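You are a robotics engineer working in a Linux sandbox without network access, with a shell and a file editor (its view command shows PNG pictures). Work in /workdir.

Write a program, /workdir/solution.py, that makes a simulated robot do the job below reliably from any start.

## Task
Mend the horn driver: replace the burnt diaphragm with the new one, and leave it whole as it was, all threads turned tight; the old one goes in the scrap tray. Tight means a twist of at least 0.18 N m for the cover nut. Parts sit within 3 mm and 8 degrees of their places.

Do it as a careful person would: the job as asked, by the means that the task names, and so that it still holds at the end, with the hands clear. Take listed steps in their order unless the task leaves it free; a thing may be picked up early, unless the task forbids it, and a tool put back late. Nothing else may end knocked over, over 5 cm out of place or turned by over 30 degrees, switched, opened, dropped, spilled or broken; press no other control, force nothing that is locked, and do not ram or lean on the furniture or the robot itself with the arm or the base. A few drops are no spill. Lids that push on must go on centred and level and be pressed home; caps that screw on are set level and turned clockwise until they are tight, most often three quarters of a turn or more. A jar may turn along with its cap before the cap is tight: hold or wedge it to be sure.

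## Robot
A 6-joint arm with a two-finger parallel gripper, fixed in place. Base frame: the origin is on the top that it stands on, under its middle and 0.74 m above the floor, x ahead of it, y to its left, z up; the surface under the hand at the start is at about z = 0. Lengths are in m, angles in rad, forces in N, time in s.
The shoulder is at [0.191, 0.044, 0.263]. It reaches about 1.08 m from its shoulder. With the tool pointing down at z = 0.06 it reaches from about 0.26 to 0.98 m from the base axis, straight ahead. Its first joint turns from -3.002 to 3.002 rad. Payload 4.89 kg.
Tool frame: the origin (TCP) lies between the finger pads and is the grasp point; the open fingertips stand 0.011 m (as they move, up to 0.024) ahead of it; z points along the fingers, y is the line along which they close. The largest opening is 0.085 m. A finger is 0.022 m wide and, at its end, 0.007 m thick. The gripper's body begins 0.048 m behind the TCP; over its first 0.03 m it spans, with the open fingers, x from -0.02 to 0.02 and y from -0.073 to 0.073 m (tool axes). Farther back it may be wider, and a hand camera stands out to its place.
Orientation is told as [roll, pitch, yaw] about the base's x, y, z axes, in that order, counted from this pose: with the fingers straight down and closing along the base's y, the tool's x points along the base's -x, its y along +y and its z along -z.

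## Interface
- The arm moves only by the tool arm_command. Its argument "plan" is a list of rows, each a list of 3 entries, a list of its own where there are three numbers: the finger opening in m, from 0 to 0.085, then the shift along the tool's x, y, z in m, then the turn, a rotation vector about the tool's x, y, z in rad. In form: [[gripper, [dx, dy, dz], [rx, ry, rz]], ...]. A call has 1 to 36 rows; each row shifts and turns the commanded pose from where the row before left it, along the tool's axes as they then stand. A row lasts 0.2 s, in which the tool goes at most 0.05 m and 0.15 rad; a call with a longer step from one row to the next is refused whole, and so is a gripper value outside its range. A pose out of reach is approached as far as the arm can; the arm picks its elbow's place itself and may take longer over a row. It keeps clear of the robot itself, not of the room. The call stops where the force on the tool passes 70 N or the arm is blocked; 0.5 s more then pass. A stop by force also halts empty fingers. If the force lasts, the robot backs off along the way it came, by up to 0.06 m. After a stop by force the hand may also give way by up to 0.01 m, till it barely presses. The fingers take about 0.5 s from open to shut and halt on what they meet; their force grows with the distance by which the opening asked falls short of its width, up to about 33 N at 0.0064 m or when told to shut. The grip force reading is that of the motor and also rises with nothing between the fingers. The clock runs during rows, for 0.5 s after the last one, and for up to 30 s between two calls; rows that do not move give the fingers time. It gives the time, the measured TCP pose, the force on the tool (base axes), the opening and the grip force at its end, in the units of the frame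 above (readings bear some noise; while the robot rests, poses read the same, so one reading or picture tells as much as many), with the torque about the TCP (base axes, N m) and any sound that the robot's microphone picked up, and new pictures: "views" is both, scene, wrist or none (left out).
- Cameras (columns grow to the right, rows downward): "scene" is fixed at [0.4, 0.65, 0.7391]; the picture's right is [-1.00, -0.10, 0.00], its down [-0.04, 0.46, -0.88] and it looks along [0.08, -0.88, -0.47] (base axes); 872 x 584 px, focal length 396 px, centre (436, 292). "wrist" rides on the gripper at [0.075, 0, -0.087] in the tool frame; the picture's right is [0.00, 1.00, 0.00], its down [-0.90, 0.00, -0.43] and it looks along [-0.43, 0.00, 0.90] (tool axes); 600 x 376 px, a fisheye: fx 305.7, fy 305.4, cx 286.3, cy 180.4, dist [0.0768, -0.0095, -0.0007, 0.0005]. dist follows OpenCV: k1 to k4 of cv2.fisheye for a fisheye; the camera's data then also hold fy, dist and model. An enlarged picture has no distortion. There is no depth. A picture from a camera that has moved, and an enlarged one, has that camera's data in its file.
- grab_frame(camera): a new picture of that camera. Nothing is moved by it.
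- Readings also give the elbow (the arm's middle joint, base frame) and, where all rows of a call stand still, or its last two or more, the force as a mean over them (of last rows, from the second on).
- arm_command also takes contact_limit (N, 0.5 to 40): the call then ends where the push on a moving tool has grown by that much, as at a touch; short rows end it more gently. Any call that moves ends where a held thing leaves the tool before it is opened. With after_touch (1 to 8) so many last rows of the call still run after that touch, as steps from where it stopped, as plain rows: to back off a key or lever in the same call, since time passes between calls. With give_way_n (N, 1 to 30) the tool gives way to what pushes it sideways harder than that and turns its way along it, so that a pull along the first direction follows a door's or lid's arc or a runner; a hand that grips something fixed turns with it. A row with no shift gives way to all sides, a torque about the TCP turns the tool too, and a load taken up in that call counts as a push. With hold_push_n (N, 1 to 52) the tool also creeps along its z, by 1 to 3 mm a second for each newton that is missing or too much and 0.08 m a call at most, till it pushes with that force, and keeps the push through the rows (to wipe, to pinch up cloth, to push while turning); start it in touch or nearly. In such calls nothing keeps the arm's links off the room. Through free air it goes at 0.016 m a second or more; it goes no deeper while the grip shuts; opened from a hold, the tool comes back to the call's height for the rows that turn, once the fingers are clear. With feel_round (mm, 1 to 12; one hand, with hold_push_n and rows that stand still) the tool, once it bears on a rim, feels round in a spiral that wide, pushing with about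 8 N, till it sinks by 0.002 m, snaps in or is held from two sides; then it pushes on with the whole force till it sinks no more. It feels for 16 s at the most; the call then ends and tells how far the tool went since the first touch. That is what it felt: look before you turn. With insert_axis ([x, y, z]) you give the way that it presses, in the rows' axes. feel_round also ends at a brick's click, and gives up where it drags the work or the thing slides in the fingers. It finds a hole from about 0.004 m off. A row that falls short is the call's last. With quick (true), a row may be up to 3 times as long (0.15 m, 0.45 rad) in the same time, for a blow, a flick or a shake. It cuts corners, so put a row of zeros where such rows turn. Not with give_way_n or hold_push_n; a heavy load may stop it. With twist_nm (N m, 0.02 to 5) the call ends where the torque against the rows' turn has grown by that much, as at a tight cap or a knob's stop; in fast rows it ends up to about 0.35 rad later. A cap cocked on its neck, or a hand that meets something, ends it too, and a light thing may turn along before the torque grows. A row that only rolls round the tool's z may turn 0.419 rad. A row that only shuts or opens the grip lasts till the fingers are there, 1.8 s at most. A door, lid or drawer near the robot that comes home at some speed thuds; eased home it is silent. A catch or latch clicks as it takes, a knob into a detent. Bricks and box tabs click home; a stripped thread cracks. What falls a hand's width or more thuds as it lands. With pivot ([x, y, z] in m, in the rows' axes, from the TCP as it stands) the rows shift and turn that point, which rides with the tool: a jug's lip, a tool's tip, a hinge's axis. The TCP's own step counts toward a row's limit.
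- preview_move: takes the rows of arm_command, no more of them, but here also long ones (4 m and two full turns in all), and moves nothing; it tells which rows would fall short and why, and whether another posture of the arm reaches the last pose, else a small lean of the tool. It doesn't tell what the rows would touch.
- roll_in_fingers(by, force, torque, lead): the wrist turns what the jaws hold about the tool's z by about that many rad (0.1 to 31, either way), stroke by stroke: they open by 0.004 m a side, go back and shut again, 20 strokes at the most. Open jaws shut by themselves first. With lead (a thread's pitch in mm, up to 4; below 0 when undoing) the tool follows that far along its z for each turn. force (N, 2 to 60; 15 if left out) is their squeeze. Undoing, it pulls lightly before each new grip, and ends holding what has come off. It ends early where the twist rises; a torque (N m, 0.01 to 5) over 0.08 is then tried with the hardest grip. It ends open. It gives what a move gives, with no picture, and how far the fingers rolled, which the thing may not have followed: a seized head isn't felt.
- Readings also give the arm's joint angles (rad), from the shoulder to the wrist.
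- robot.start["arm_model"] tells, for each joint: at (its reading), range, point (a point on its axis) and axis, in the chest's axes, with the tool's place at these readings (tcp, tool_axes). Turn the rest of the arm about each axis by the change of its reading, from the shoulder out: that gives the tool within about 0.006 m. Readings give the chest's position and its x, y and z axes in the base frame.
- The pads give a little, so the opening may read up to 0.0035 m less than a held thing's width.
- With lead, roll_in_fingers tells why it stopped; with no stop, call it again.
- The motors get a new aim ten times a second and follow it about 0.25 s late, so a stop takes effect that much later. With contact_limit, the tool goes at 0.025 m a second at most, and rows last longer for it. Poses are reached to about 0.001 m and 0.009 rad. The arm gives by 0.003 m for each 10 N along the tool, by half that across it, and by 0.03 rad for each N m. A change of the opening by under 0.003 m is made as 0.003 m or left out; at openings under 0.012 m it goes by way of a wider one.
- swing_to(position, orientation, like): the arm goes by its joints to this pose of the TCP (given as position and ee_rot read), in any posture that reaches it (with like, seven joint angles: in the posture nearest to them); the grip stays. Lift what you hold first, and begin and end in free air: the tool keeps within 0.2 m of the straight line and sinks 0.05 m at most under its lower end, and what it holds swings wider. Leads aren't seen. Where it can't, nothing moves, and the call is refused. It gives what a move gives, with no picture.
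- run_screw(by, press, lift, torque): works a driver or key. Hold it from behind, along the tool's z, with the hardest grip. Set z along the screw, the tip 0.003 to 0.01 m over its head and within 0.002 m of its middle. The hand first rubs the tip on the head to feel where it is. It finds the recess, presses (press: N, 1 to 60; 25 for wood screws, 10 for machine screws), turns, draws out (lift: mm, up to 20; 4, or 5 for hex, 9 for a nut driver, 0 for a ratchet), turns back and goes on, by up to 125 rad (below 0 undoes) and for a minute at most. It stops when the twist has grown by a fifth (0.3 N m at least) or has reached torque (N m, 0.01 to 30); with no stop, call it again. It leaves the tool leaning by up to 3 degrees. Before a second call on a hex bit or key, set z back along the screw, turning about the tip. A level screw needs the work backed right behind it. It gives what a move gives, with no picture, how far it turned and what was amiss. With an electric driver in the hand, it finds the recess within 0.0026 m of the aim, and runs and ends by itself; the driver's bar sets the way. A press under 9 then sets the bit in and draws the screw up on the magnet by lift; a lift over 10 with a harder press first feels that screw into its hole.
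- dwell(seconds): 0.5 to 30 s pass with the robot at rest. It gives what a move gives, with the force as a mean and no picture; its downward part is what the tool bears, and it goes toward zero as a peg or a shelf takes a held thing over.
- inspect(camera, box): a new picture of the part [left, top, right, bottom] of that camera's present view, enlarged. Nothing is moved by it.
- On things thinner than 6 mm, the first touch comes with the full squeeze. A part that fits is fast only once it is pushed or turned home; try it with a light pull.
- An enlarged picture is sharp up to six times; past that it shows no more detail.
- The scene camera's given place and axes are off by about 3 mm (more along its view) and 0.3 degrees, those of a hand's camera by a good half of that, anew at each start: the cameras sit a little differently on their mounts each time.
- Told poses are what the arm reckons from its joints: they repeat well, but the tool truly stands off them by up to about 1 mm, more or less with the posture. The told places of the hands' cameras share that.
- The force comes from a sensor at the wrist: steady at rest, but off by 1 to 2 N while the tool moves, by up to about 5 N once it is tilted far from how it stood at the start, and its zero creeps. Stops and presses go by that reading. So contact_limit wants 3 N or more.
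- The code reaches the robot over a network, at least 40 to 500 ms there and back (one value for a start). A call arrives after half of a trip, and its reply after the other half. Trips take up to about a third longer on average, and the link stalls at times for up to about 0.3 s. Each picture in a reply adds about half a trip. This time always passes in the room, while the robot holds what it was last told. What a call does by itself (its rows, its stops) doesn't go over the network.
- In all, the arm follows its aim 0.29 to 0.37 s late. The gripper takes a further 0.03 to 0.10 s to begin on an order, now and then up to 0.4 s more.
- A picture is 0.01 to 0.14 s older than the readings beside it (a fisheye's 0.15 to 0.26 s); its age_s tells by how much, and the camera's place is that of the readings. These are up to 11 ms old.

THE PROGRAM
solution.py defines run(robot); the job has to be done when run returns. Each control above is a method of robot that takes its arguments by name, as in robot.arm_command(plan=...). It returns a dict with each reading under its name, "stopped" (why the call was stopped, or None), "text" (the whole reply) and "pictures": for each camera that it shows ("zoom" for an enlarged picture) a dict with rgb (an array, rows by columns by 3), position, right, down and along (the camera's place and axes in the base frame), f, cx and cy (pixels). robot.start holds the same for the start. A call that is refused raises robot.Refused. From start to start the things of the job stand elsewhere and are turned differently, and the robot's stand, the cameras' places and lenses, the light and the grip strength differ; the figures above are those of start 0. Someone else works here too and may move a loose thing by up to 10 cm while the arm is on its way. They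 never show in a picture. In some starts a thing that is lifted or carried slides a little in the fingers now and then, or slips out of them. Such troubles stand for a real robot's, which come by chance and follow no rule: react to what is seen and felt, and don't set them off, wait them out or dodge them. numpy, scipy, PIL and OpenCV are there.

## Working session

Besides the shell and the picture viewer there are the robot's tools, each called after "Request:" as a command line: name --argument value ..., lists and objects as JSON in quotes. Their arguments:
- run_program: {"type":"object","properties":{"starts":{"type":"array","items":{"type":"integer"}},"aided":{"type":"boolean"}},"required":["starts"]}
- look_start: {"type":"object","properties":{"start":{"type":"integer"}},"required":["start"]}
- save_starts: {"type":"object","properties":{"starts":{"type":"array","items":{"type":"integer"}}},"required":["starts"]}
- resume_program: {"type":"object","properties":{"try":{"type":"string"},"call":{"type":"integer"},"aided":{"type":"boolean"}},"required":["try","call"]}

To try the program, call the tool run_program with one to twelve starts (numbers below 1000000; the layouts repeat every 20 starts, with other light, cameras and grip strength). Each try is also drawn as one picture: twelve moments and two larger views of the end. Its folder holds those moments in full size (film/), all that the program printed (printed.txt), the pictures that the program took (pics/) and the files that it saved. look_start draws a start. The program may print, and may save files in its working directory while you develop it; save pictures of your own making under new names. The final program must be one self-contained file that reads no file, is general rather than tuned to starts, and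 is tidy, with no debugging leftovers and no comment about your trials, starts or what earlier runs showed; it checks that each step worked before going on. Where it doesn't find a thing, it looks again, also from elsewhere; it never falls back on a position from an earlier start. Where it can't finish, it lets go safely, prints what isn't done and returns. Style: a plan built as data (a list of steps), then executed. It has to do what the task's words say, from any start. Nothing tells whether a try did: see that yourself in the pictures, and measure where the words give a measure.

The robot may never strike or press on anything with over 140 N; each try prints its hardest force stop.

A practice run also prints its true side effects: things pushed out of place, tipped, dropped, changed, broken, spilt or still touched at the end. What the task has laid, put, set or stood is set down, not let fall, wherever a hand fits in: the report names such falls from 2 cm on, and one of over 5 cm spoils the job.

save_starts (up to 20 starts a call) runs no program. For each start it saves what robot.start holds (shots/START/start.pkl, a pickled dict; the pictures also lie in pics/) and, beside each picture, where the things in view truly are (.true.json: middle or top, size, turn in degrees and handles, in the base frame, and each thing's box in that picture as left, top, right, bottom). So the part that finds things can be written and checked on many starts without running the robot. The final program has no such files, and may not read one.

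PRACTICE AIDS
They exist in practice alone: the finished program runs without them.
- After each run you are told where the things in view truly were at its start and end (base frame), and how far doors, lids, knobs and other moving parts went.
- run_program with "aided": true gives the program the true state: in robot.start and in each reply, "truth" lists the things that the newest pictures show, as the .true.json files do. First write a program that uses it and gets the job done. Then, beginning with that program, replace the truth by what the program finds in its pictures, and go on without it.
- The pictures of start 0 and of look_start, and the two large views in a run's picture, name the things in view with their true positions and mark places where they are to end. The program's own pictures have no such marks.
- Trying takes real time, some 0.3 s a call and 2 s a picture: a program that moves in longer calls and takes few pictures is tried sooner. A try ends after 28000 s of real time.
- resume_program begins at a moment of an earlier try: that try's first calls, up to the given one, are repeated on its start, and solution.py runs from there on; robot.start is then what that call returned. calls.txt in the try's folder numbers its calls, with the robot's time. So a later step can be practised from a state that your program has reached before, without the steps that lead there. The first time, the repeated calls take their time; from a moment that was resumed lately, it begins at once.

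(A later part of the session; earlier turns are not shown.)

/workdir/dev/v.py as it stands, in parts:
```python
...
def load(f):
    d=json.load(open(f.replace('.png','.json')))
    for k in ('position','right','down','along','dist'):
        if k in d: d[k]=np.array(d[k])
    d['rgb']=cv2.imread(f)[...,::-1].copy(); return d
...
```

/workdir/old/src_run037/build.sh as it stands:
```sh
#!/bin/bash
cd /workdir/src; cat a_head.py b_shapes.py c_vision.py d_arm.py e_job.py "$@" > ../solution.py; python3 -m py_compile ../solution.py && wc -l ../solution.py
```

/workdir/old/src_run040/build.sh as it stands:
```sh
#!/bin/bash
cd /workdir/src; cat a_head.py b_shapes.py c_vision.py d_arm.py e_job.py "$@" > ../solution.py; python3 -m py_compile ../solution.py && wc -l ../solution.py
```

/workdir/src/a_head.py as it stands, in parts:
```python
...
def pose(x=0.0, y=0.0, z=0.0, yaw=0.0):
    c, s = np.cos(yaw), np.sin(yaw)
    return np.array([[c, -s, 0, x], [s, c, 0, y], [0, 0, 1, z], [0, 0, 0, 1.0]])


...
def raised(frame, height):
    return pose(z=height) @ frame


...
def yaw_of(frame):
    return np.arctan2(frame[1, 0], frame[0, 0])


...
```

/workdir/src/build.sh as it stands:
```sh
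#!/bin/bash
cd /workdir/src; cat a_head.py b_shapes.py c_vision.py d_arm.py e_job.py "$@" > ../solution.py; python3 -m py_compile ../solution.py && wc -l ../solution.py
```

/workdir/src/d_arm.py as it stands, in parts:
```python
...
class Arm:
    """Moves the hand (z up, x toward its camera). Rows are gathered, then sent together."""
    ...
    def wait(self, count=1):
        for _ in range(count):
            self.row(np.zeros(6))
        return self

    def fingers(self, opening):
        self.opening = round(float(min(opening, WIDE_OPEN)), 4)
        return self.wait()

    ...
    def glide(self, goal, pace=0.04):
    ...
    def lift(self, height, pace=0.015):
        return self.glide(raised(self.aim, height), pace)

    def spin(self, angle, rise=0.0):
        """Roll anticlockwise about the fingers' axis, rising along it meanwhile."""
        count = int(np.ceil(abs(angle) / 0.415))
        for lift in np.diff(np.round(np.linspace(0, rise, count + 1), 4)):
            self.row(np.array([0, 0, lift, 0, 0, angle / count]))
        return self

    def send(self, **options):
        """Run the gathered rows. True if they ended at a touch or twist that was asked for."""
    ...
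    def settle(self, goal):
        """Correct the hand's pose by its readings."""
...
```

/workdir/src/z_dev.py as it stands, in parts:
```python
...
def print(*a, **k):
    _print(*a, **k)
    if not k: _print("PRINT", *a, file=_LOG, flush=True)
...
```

View /workdir/runs/052_start437994/film.png

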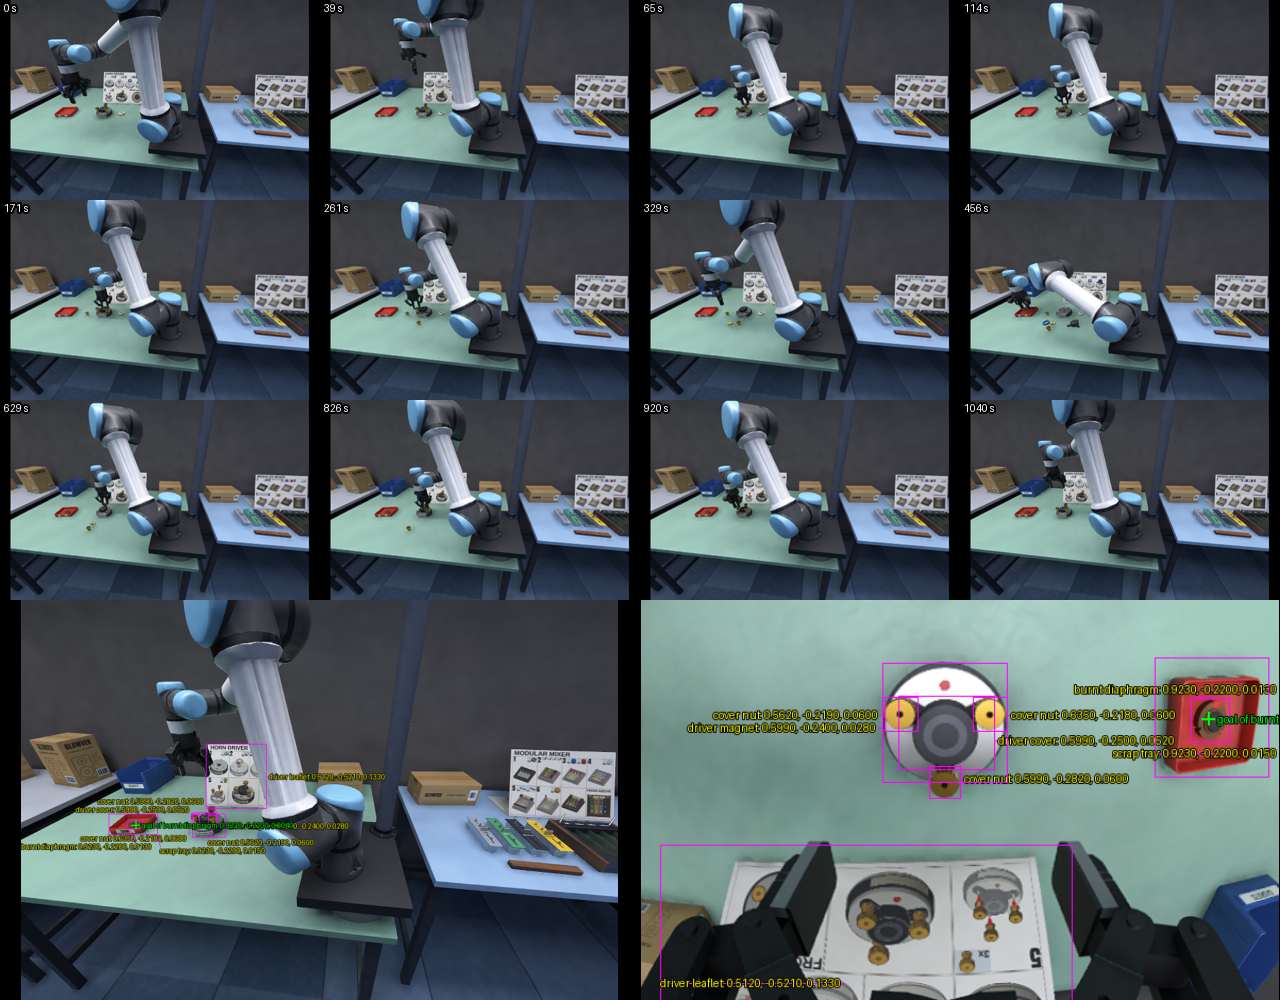

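View /workdir/runs/052_start405758/film.png

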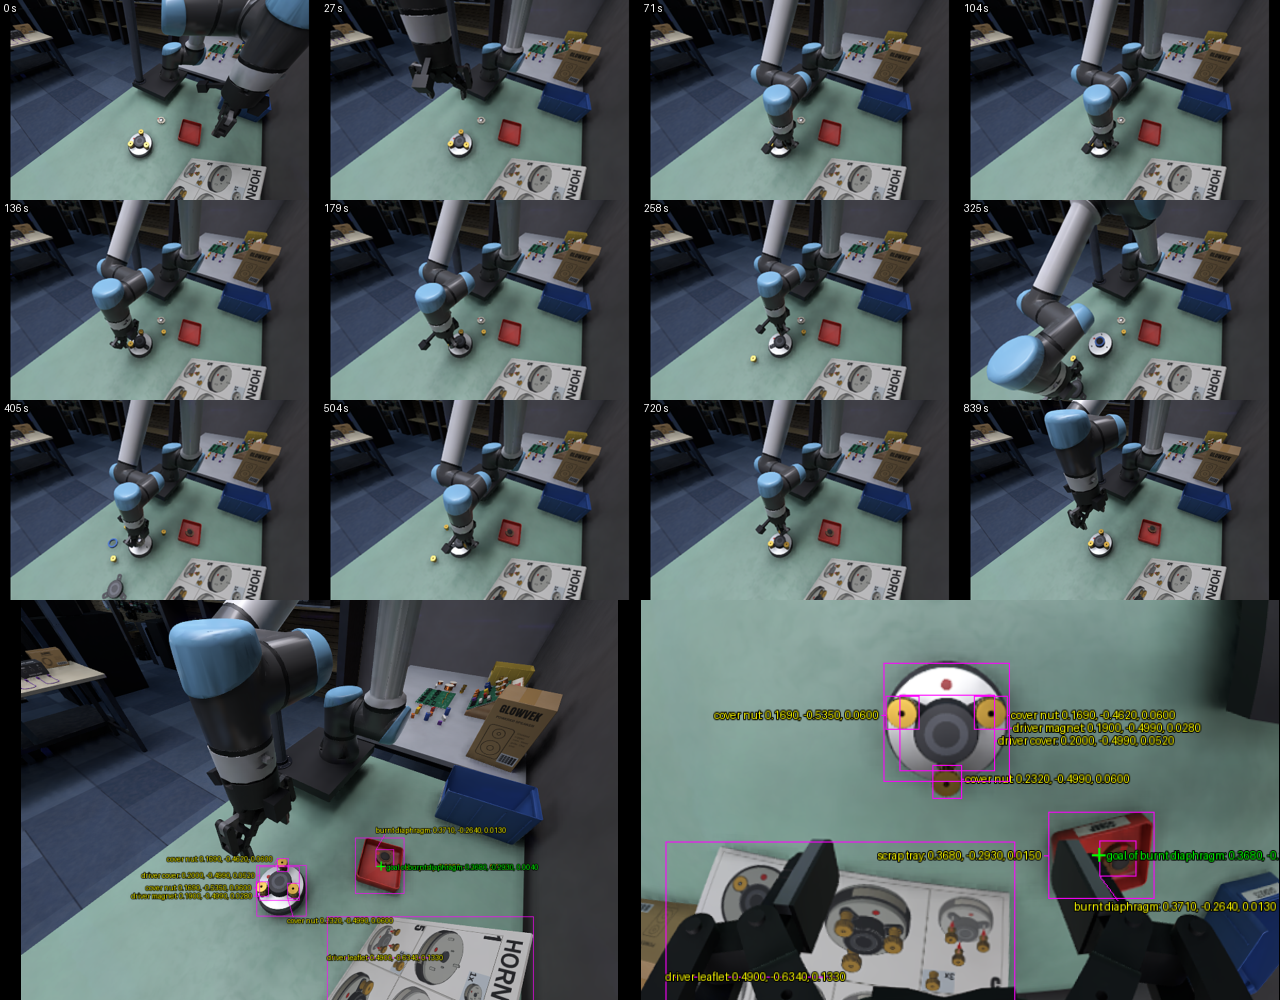

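```bash
cd /workdir; cat > src/h_break.py <<'EOF'

def run(robot):
    arm = Arm(robot)
    def things():
        return robot.grab_frame(camera="wrist")["truth"]
    first = [t for t in things() if t["name"] == "cover nut"]
    for k, nut in enumerate(first):
        def near():
            return min([t for t in things() if t["name"] == "cover nut"], key=lambda t: np.hypot(*np.subtract(t["centre"][:2], nut["centre"][:2])))["yaw"]
        goal = pose(*nut["centre"][:2], 0.0905, yaw_of(arm.hand))
        arm.fingers(0.036).glide(raised(goal, 0.04)).glide(goal, 0.01).wait(2).send()
        arm.settle(goal)
        arm.wait(3).send()
        zero, before = arm.reading["ft_torque"][2], near()
        arm.fingers(0).wait(3).send()
        out = []
        for i in range(18):
            try: arm.spin(0.025 if i < 8 else 0.08).send()
            except Trouble as t: print(t)
            out.append("%.2f" % (zero - arm.reading["ft_torque"][2]))
        print("NUT", k, nut["centre"], before, "->", near(), " ".join(out))
        arm.fingers(0.036).wait(2).send()
        arm.lift(0.04).send()
EOF
src/build.sh h_break.py; tail -2 runs/052_start437994/calls.txt | cut -c1-160; sed -n '/def tray_spot/,/^$/p' src/e_job.py
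```

```text
1539 ../solution.py
467 1039.2 s arm_command
468 1040.3 s arm_command
    def tray_spot(self):
        """A place in the tray, counted from the tray, that the held part can be brought to."""
        inward = -self.tray.frame[:2, 3] / np.hypot(*self.tray.frame[:2, 3])
        for shift in (0, 0.012, -0.012):
            for turn in (0, PI / 2, -PI / 2, PI):
                spot = pose(*self.tray.frame[:2, 3] + shift * inward, TRAY_FLOOR_Z,
                            yaw_of(self.driver.frame) + turn)
                hand = spot @ np.linalg.inv(self.in_hand)
                if self.arm.reaches(raised(hand, 0.04), self.floor, [hand]):
                    return between(self.tray.frame, spot)
        raise Trouble("the tray is out of reach")
```

Request:
resume_program --try "052_start437994" --call 468 --aided true

```text
start 437994: the program ran to its end; ended at 1118 s after 76 calls; force stops 0; side effects: none; picture: runs/053_start437994/film.png
truly, at the start (base frame, m): new diaphragm middle [0.465, -0.262, 0.009], turned -114.0 degrees; driver cover middle [0.6, -0.25, 0.052], turned -180.0 degrees; cover nut middle [0.6, -0.282, 0.06], turned -180.0 degrees; cover nut middle [0.636, -0.219, 0.06], turned -180.0 degrees; cover nut middle [0.564, -0.219, 0.06], turned -180.0 degrees; scrap top [0.923, -0.22, 0.004], turned -170.0 degrees; driver magnet middle [0.6, -0.24, 0.028], turned 180.0 degrees
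truly, at the end (base frame, m): driver cover middle [0.599, -0.25, 0.052], turned -180.0 degrees; cover nut middle [0.599, -0.282, 0.061], turned -138.0 degrees; cover nut middle [0.635, -0.218, 0.061], turned -110.0 degrees; cover nut middle [0.562, -0.219, 0.061], turned 154.0 degrees; burnt diaphragm middle [0.923, -0.22, 0.013], turned -180.0 degrees; scrap top [0.923, -0.22, 0.004], turned -170.0 degrees; driver magnet middle [0.599, -0.24, 0.028], turned -180.0 degrees; driver leaflet middle [0.512, -0.521, 0.133], turned -177.0 degrees; scrap tray middle [0.923, -0.22, 0.015], turned -170.0 degrees
NUT 0 [0.599, -0.282, 0.06] 165.0 -> -138.0 0.27 0.28 0.24 0.24 0.18 0.19 0.20 0.12 0.07 0.07 0.08 0.03 0.03 0.00 0.02 0.00 0.02 0.00
NUT 1 [0.635, -0.218, 0.06] -157.0 -> -110.0 0.14 0.13 0.12 0.03 0.07 0.12 0.23 0.25 0.09 0.14 0.11 0.07 0.04 0.02 0.03 0.02 0.04 0.02
NUT 2 [0.562, -0.219, 0.06] 99.0 -> 154.0 0.41 0.43 0.38 0.40 0.32 0.37 0.34 0.35 0.23 0.21 0.13 0.12 0.07 0.08 0.06 0.04 0.02 0.03
```

```bash
cd /workdir; src/build.sh; md5sum solution.py old/solution_run048.py; d=runs/052_start405758; ls $d; ls $d/pics | wc -l; ls $d/pics | head -5; grep -n "inspect\|grab" $d/calls.txt | awk '$2>350 && $2<470' | cut -c1-80; cat /tmp/grid.py
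```

```text
1516 ../solution.py
3f91060249f761f7333ec0ddba0f7eb0  solution.py
3f91060249f761f7333ec0ddba0f7eb0  old/solution_run048.py
calls.txt
film
film.png
pics
printed.txt
solution.py
174
000_scene.json
000_scene.png
000_wrist.json
000_wrist.png
006_wrist.json
157:157 355.9 s inspect
160:160 360.9 s inspect
161:161 361.4 s inspect
169:169 374.2 s inspect
170:170 374.9 s inspect
175:175 384.3 s inspect
178:178 388.6 s inspect
188:188 402.5 s inspect
189:189 403.0 s inspect
191:191 405.0 s inspect
196:196 412.3 s inspect
197:197 412.9 s inspect
200:200 417.1 s inspect
210:210 429.9 s inspect
211:211 430.4 s inspect
213:213 432.4 s inspect
215:215 434.1 s inspect
220:220 440.6 s inspect
221:221 441.2 s inspect
224:224 446.0 s inspect
232:232 458.0 s inspect
233:233 458.6 s inspect
237:237 462.8 s inspect
import sys,cv2,numpy as np
out=sys.argv[1];n=int(sys.argv[2]);w=int(sys.argv[3]);fs=sys.argv[4:]
L=[]
for f in fs:
    im=cv2.imread(f);h=int(w*float(__import__("os").environ.get("AR",0.67)))
    s=min(w/im.shape[1],h/im.shape[0]);im=cv2.resize(im,None,fx=s,fy=s,interpolation=cv2.INTER_AREA if s<1 else cv2.INTER_CUBIC)
    c=np.zeros((h,w,3),np.uint8);c[:im.shape[0],:im.shape[1]]=im[:h,:w]
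    cv2.putText(c,'/'.join(f.split('/')[-3:])[-40:],(3,14),0,0.45,(0,255,255),1);L.append(c)
while len(L)%n:L.append(np.zeros_like(L[0]))
cv2.imwrite(out,np.vstack([np.hstack(L[i:i+n]) for i in range(0,len(L),n)]))
```

```bash
cd /workdir/runs/052_start405758/pics; python3 /tmp/grid.py /tmp/g.png 3 420 157_zoom.png 169_zoom.png 170_zoom.png 175_zoom.png 178_zoom.png 188_zoom.png; for n in 169 170 175 178; do python3 -c "
import json;d=json.load(open('${n}_zoom.json'));print($n,[round(x,4) for x in d['position']])"; done; sed -n 165,182p ../calls.txt
```

```text
170 [0.1145, -0.4998, 0.2225]
165 367.1 s arm_command
166 369.2 s arm_command
167 369.2 s preview_move
168 374.1 s arm_command
169 374.2 s inspect
170 374.9 s inspect
171 380.5 s arm_command
172 382.7 s arm_command
173 382.8 s preview_move
174 384.3 s arm_command
175 384.3 s inspect
176 385.1 s preview_move
177 388.6 s arm_command
178 388.6 s inspect
179 389.5 s preview_move
180 389.6 s preview_move
181 391.1 s arm_command
182 392.1 s arm_command[ WARN:0@0.009] global loadsave.cpp:275 findDecoder imread_('157_zoom.png'): can't open/read file: check file path/integrity
Traceback (most recent call last):
  File "/tmp/grid.py", line 6, in <module>
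    s=min(w/im.shape[1],h/im.shape[0]);im=cv2.resize(im,None,fx=s,fy=s,interpolation=cv2.INTER_AREA if s<1 else cv2.INTER_CUBIC)
            ^^^^^^^^
AttributeError: 'NoneType' object has no attribute 'shape'
Traceback (most recent call last):
  File "<string>", line 2, in <module>
    import json;d=json.load(open('169_zoom.json'));print(169,[round(x,4) for x in d['position']])
                            ~~~~^^^^^^^^^^^^^^^^^
FileNotFoundError: [Errno 2] No such file or directory: '169_zoom.json'
Traceback (most recent call last):
  File "<string>", line 2, in <module>
    import json;d=json.load(open('175_zoom.json'));print(175,[round(x,4) for x in d['position']])
                            ~~~~^^^^^^^^^^^^^^^^^
FileNotFoundError: [Errno 2] No such file or directory: '175_zoom.json'
Traceback (most recent call last):
  File "<string>", line 2, in <module>
    import json;d=json.load(open('178_zoom.json'));print(178,[round(x,4) for x in d['position']])
                            ~~~~^^^^^^^^^^^^^^^^^
FileNotFoundError: [Errno 2] No such file or directory: '178_zoom.json'
```

View /tmp/g.png

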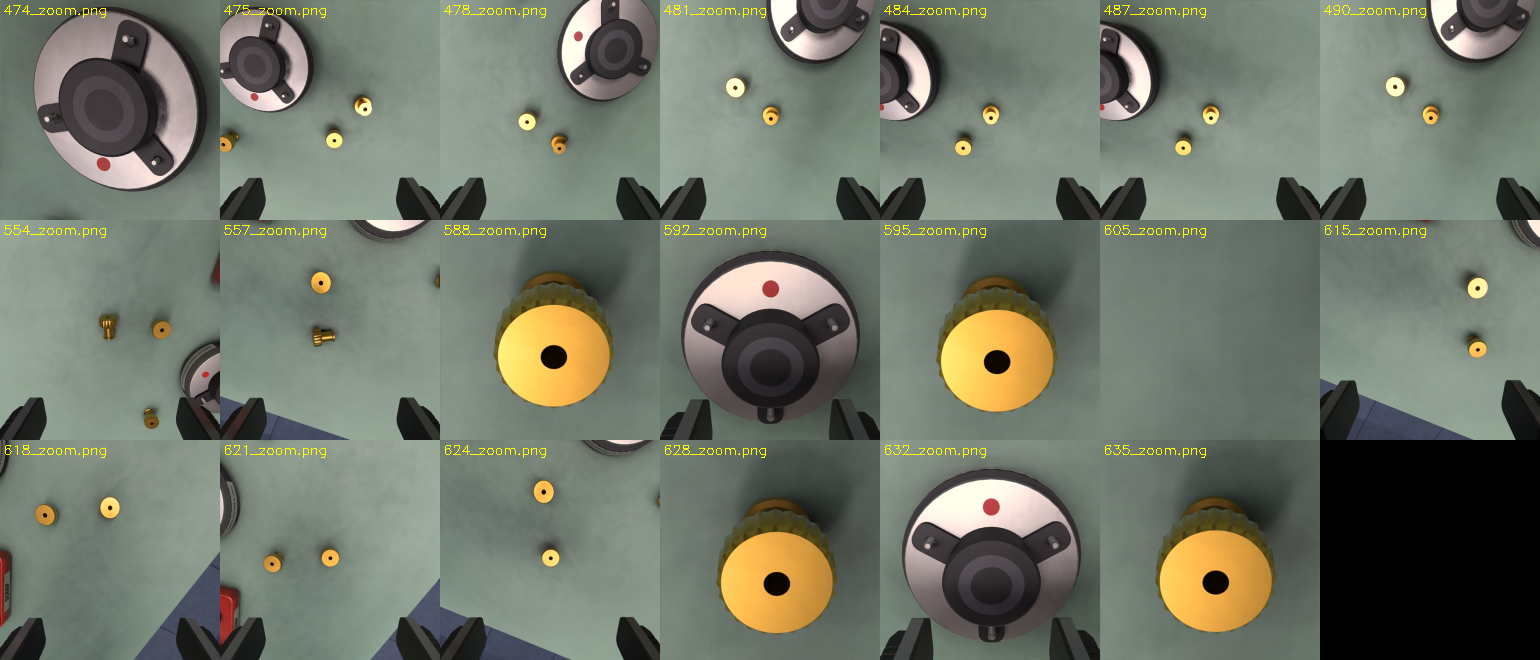

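```bash
cd /workdir/runs/052_start405758/pics; fs=$(ls *_zoom.png | awk -F_ '$1>=160 && $1<=215'); echo $fs; python3 /tmp/grid.py /tmp/g.png 4 380 $fs $(ls *_zoom.png | tail -5)
```

```text
160_zoom.png 165_zoom.png 170_zoom.png 171_zoom.png 180_zoom.png 186_zoom.png 190_zoom.png 193_zoom.png 194_zoom.png 203_zoom.png 204_zoom.png 210_zoom.png 213_zoom.png
```

View /tmp/g.png

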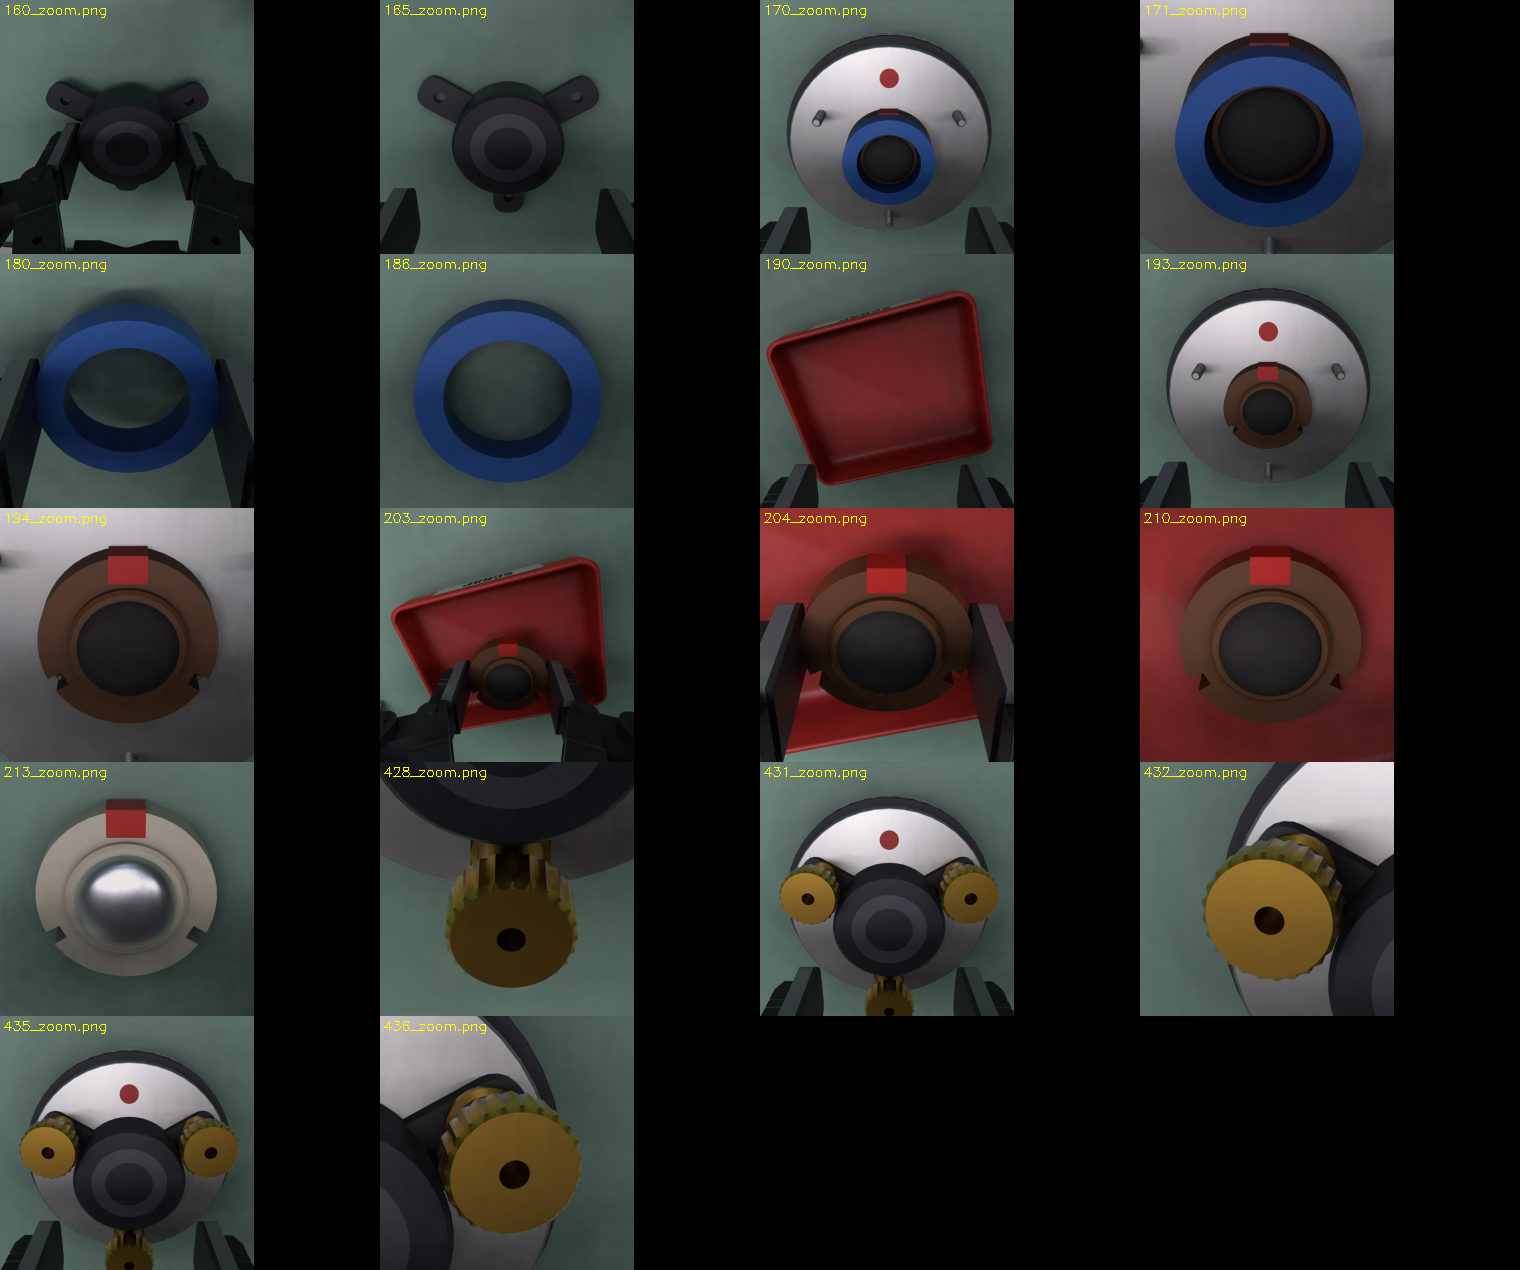

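```bash
cd /workdir/runs/052_start405758/pics; python3 - <<'EOF'
import json,glob,numpy as np
for f in ['190','203','204','210']+[p[:3] for p in sorted(glob.glob('4[12]*_zoom.json'))]:
    d=json.load(open(f+'_zoom.json'))
    p,a=np.array(d['position']),np.array(d['along'])
    print(f,p.round(4),'looks at',(p+a*(0.013-p[2])/a[2]).round(3))
EOF
python3 /tmp/grid.py /tmp/g.png 4 380 $(ls 4[12]*_zoom.png)
```

```text
190 [ 0.2946 -0.2934  0.2235] looks at [ 0.396 -0.293  0.013]
203 [ 0.2925 -0.2944  0.1517] looks at [ 0.359 -0.294  0.013]
204 [ 0.2925 -0.2944  0.1518] looks at [ 0.359 -0.294  0.013]
210 [ 0.2926 -0.2947  0.1759] looks at [ 0.37  -0.294  0.013]
410 [ 0.1161 -0.4999  0.2224] looks at [ 0.215 -0.5    0.013]
413 [ 0.2935 -0.2955  0.2223] looks at [ 0.393 -0.295  0.013]
416 [ 0.2931 -0.2955  0.1759] looks at [ 0.37  -0.295  0.013]
420 [ 0.2933 -0.2944  0.2876] looks at [ 0.424 -0.295  0.013]
421 [ 0.2933 -0.2944  0.2876] looks at [ 0.424 -0.295  0.013]
424 [ 0.3685 -0.2203  0.2883] looks at [ 0.367 -0.351  0.013]
427 [ 0.1152 -0.5     0.2218] looks at [ 0.215 -0.499  0.013]
428 [ 0.1152 -0.5     0.2218] looks at [ 0.215 -0.499  0.013]
```

View /tmp/g.png

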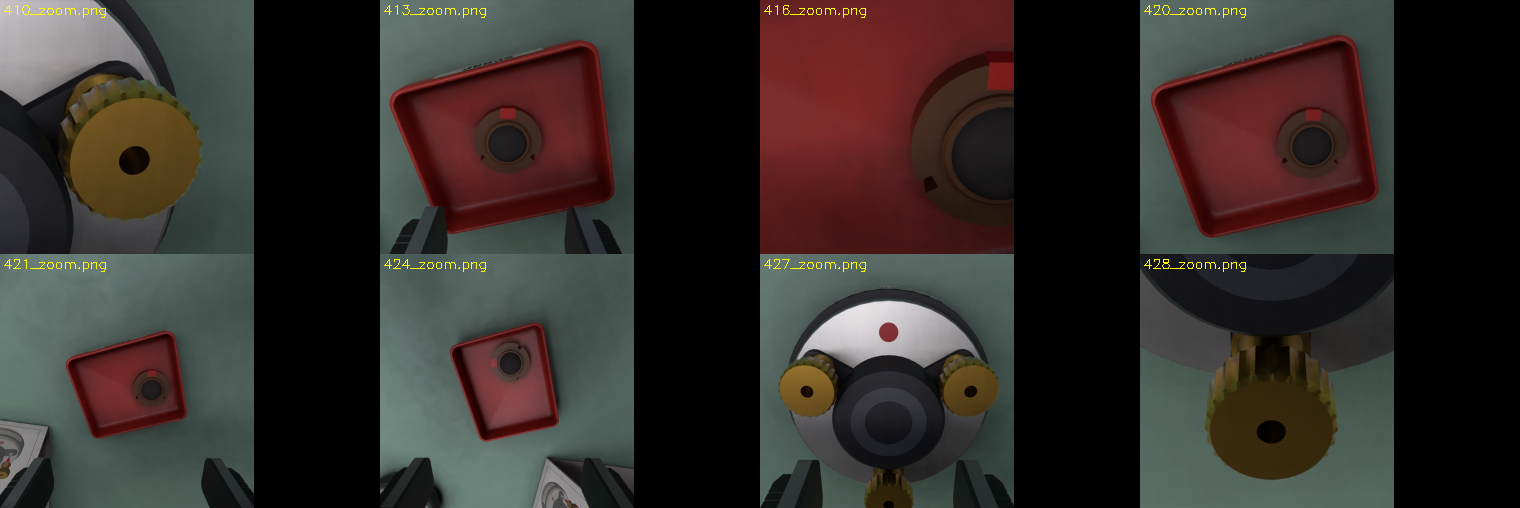

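```bash
cd /workdir; cmp solution.py runs/052_start740431/solution.py && echo "same as the last tried program"; grep -h "left the fingers" runs/048_*/printed.txt runs/052_*/printed.txt | sort | uniq -c; grep -l "left the fingers" runs/048_*/printed.txt runs/052_*/printed.txt | wc -l; grep -hv "left the fingers" runs/048_*/printed.txt runs/052_*/printed.txt | sort | uniq -c
```

```text
same as the last tried program
      1 lift off the cover: the part left the fingers
      3 put the cover back: the part left the fingers
      1 screw nut 3 on tight: the part left the fingers
      1 unscrew nut 2: the part left the fingers
      2 unscrew nut 3: the part left the fingers
7
     24 The driver is mended and the burnt diaphragm is in the scrap tray.
      1 find the tray, the new diaphragm and room on the table: a pose is out of reach
      1 screw nut 1 on tight: the nut 1 is not between the fingers
```

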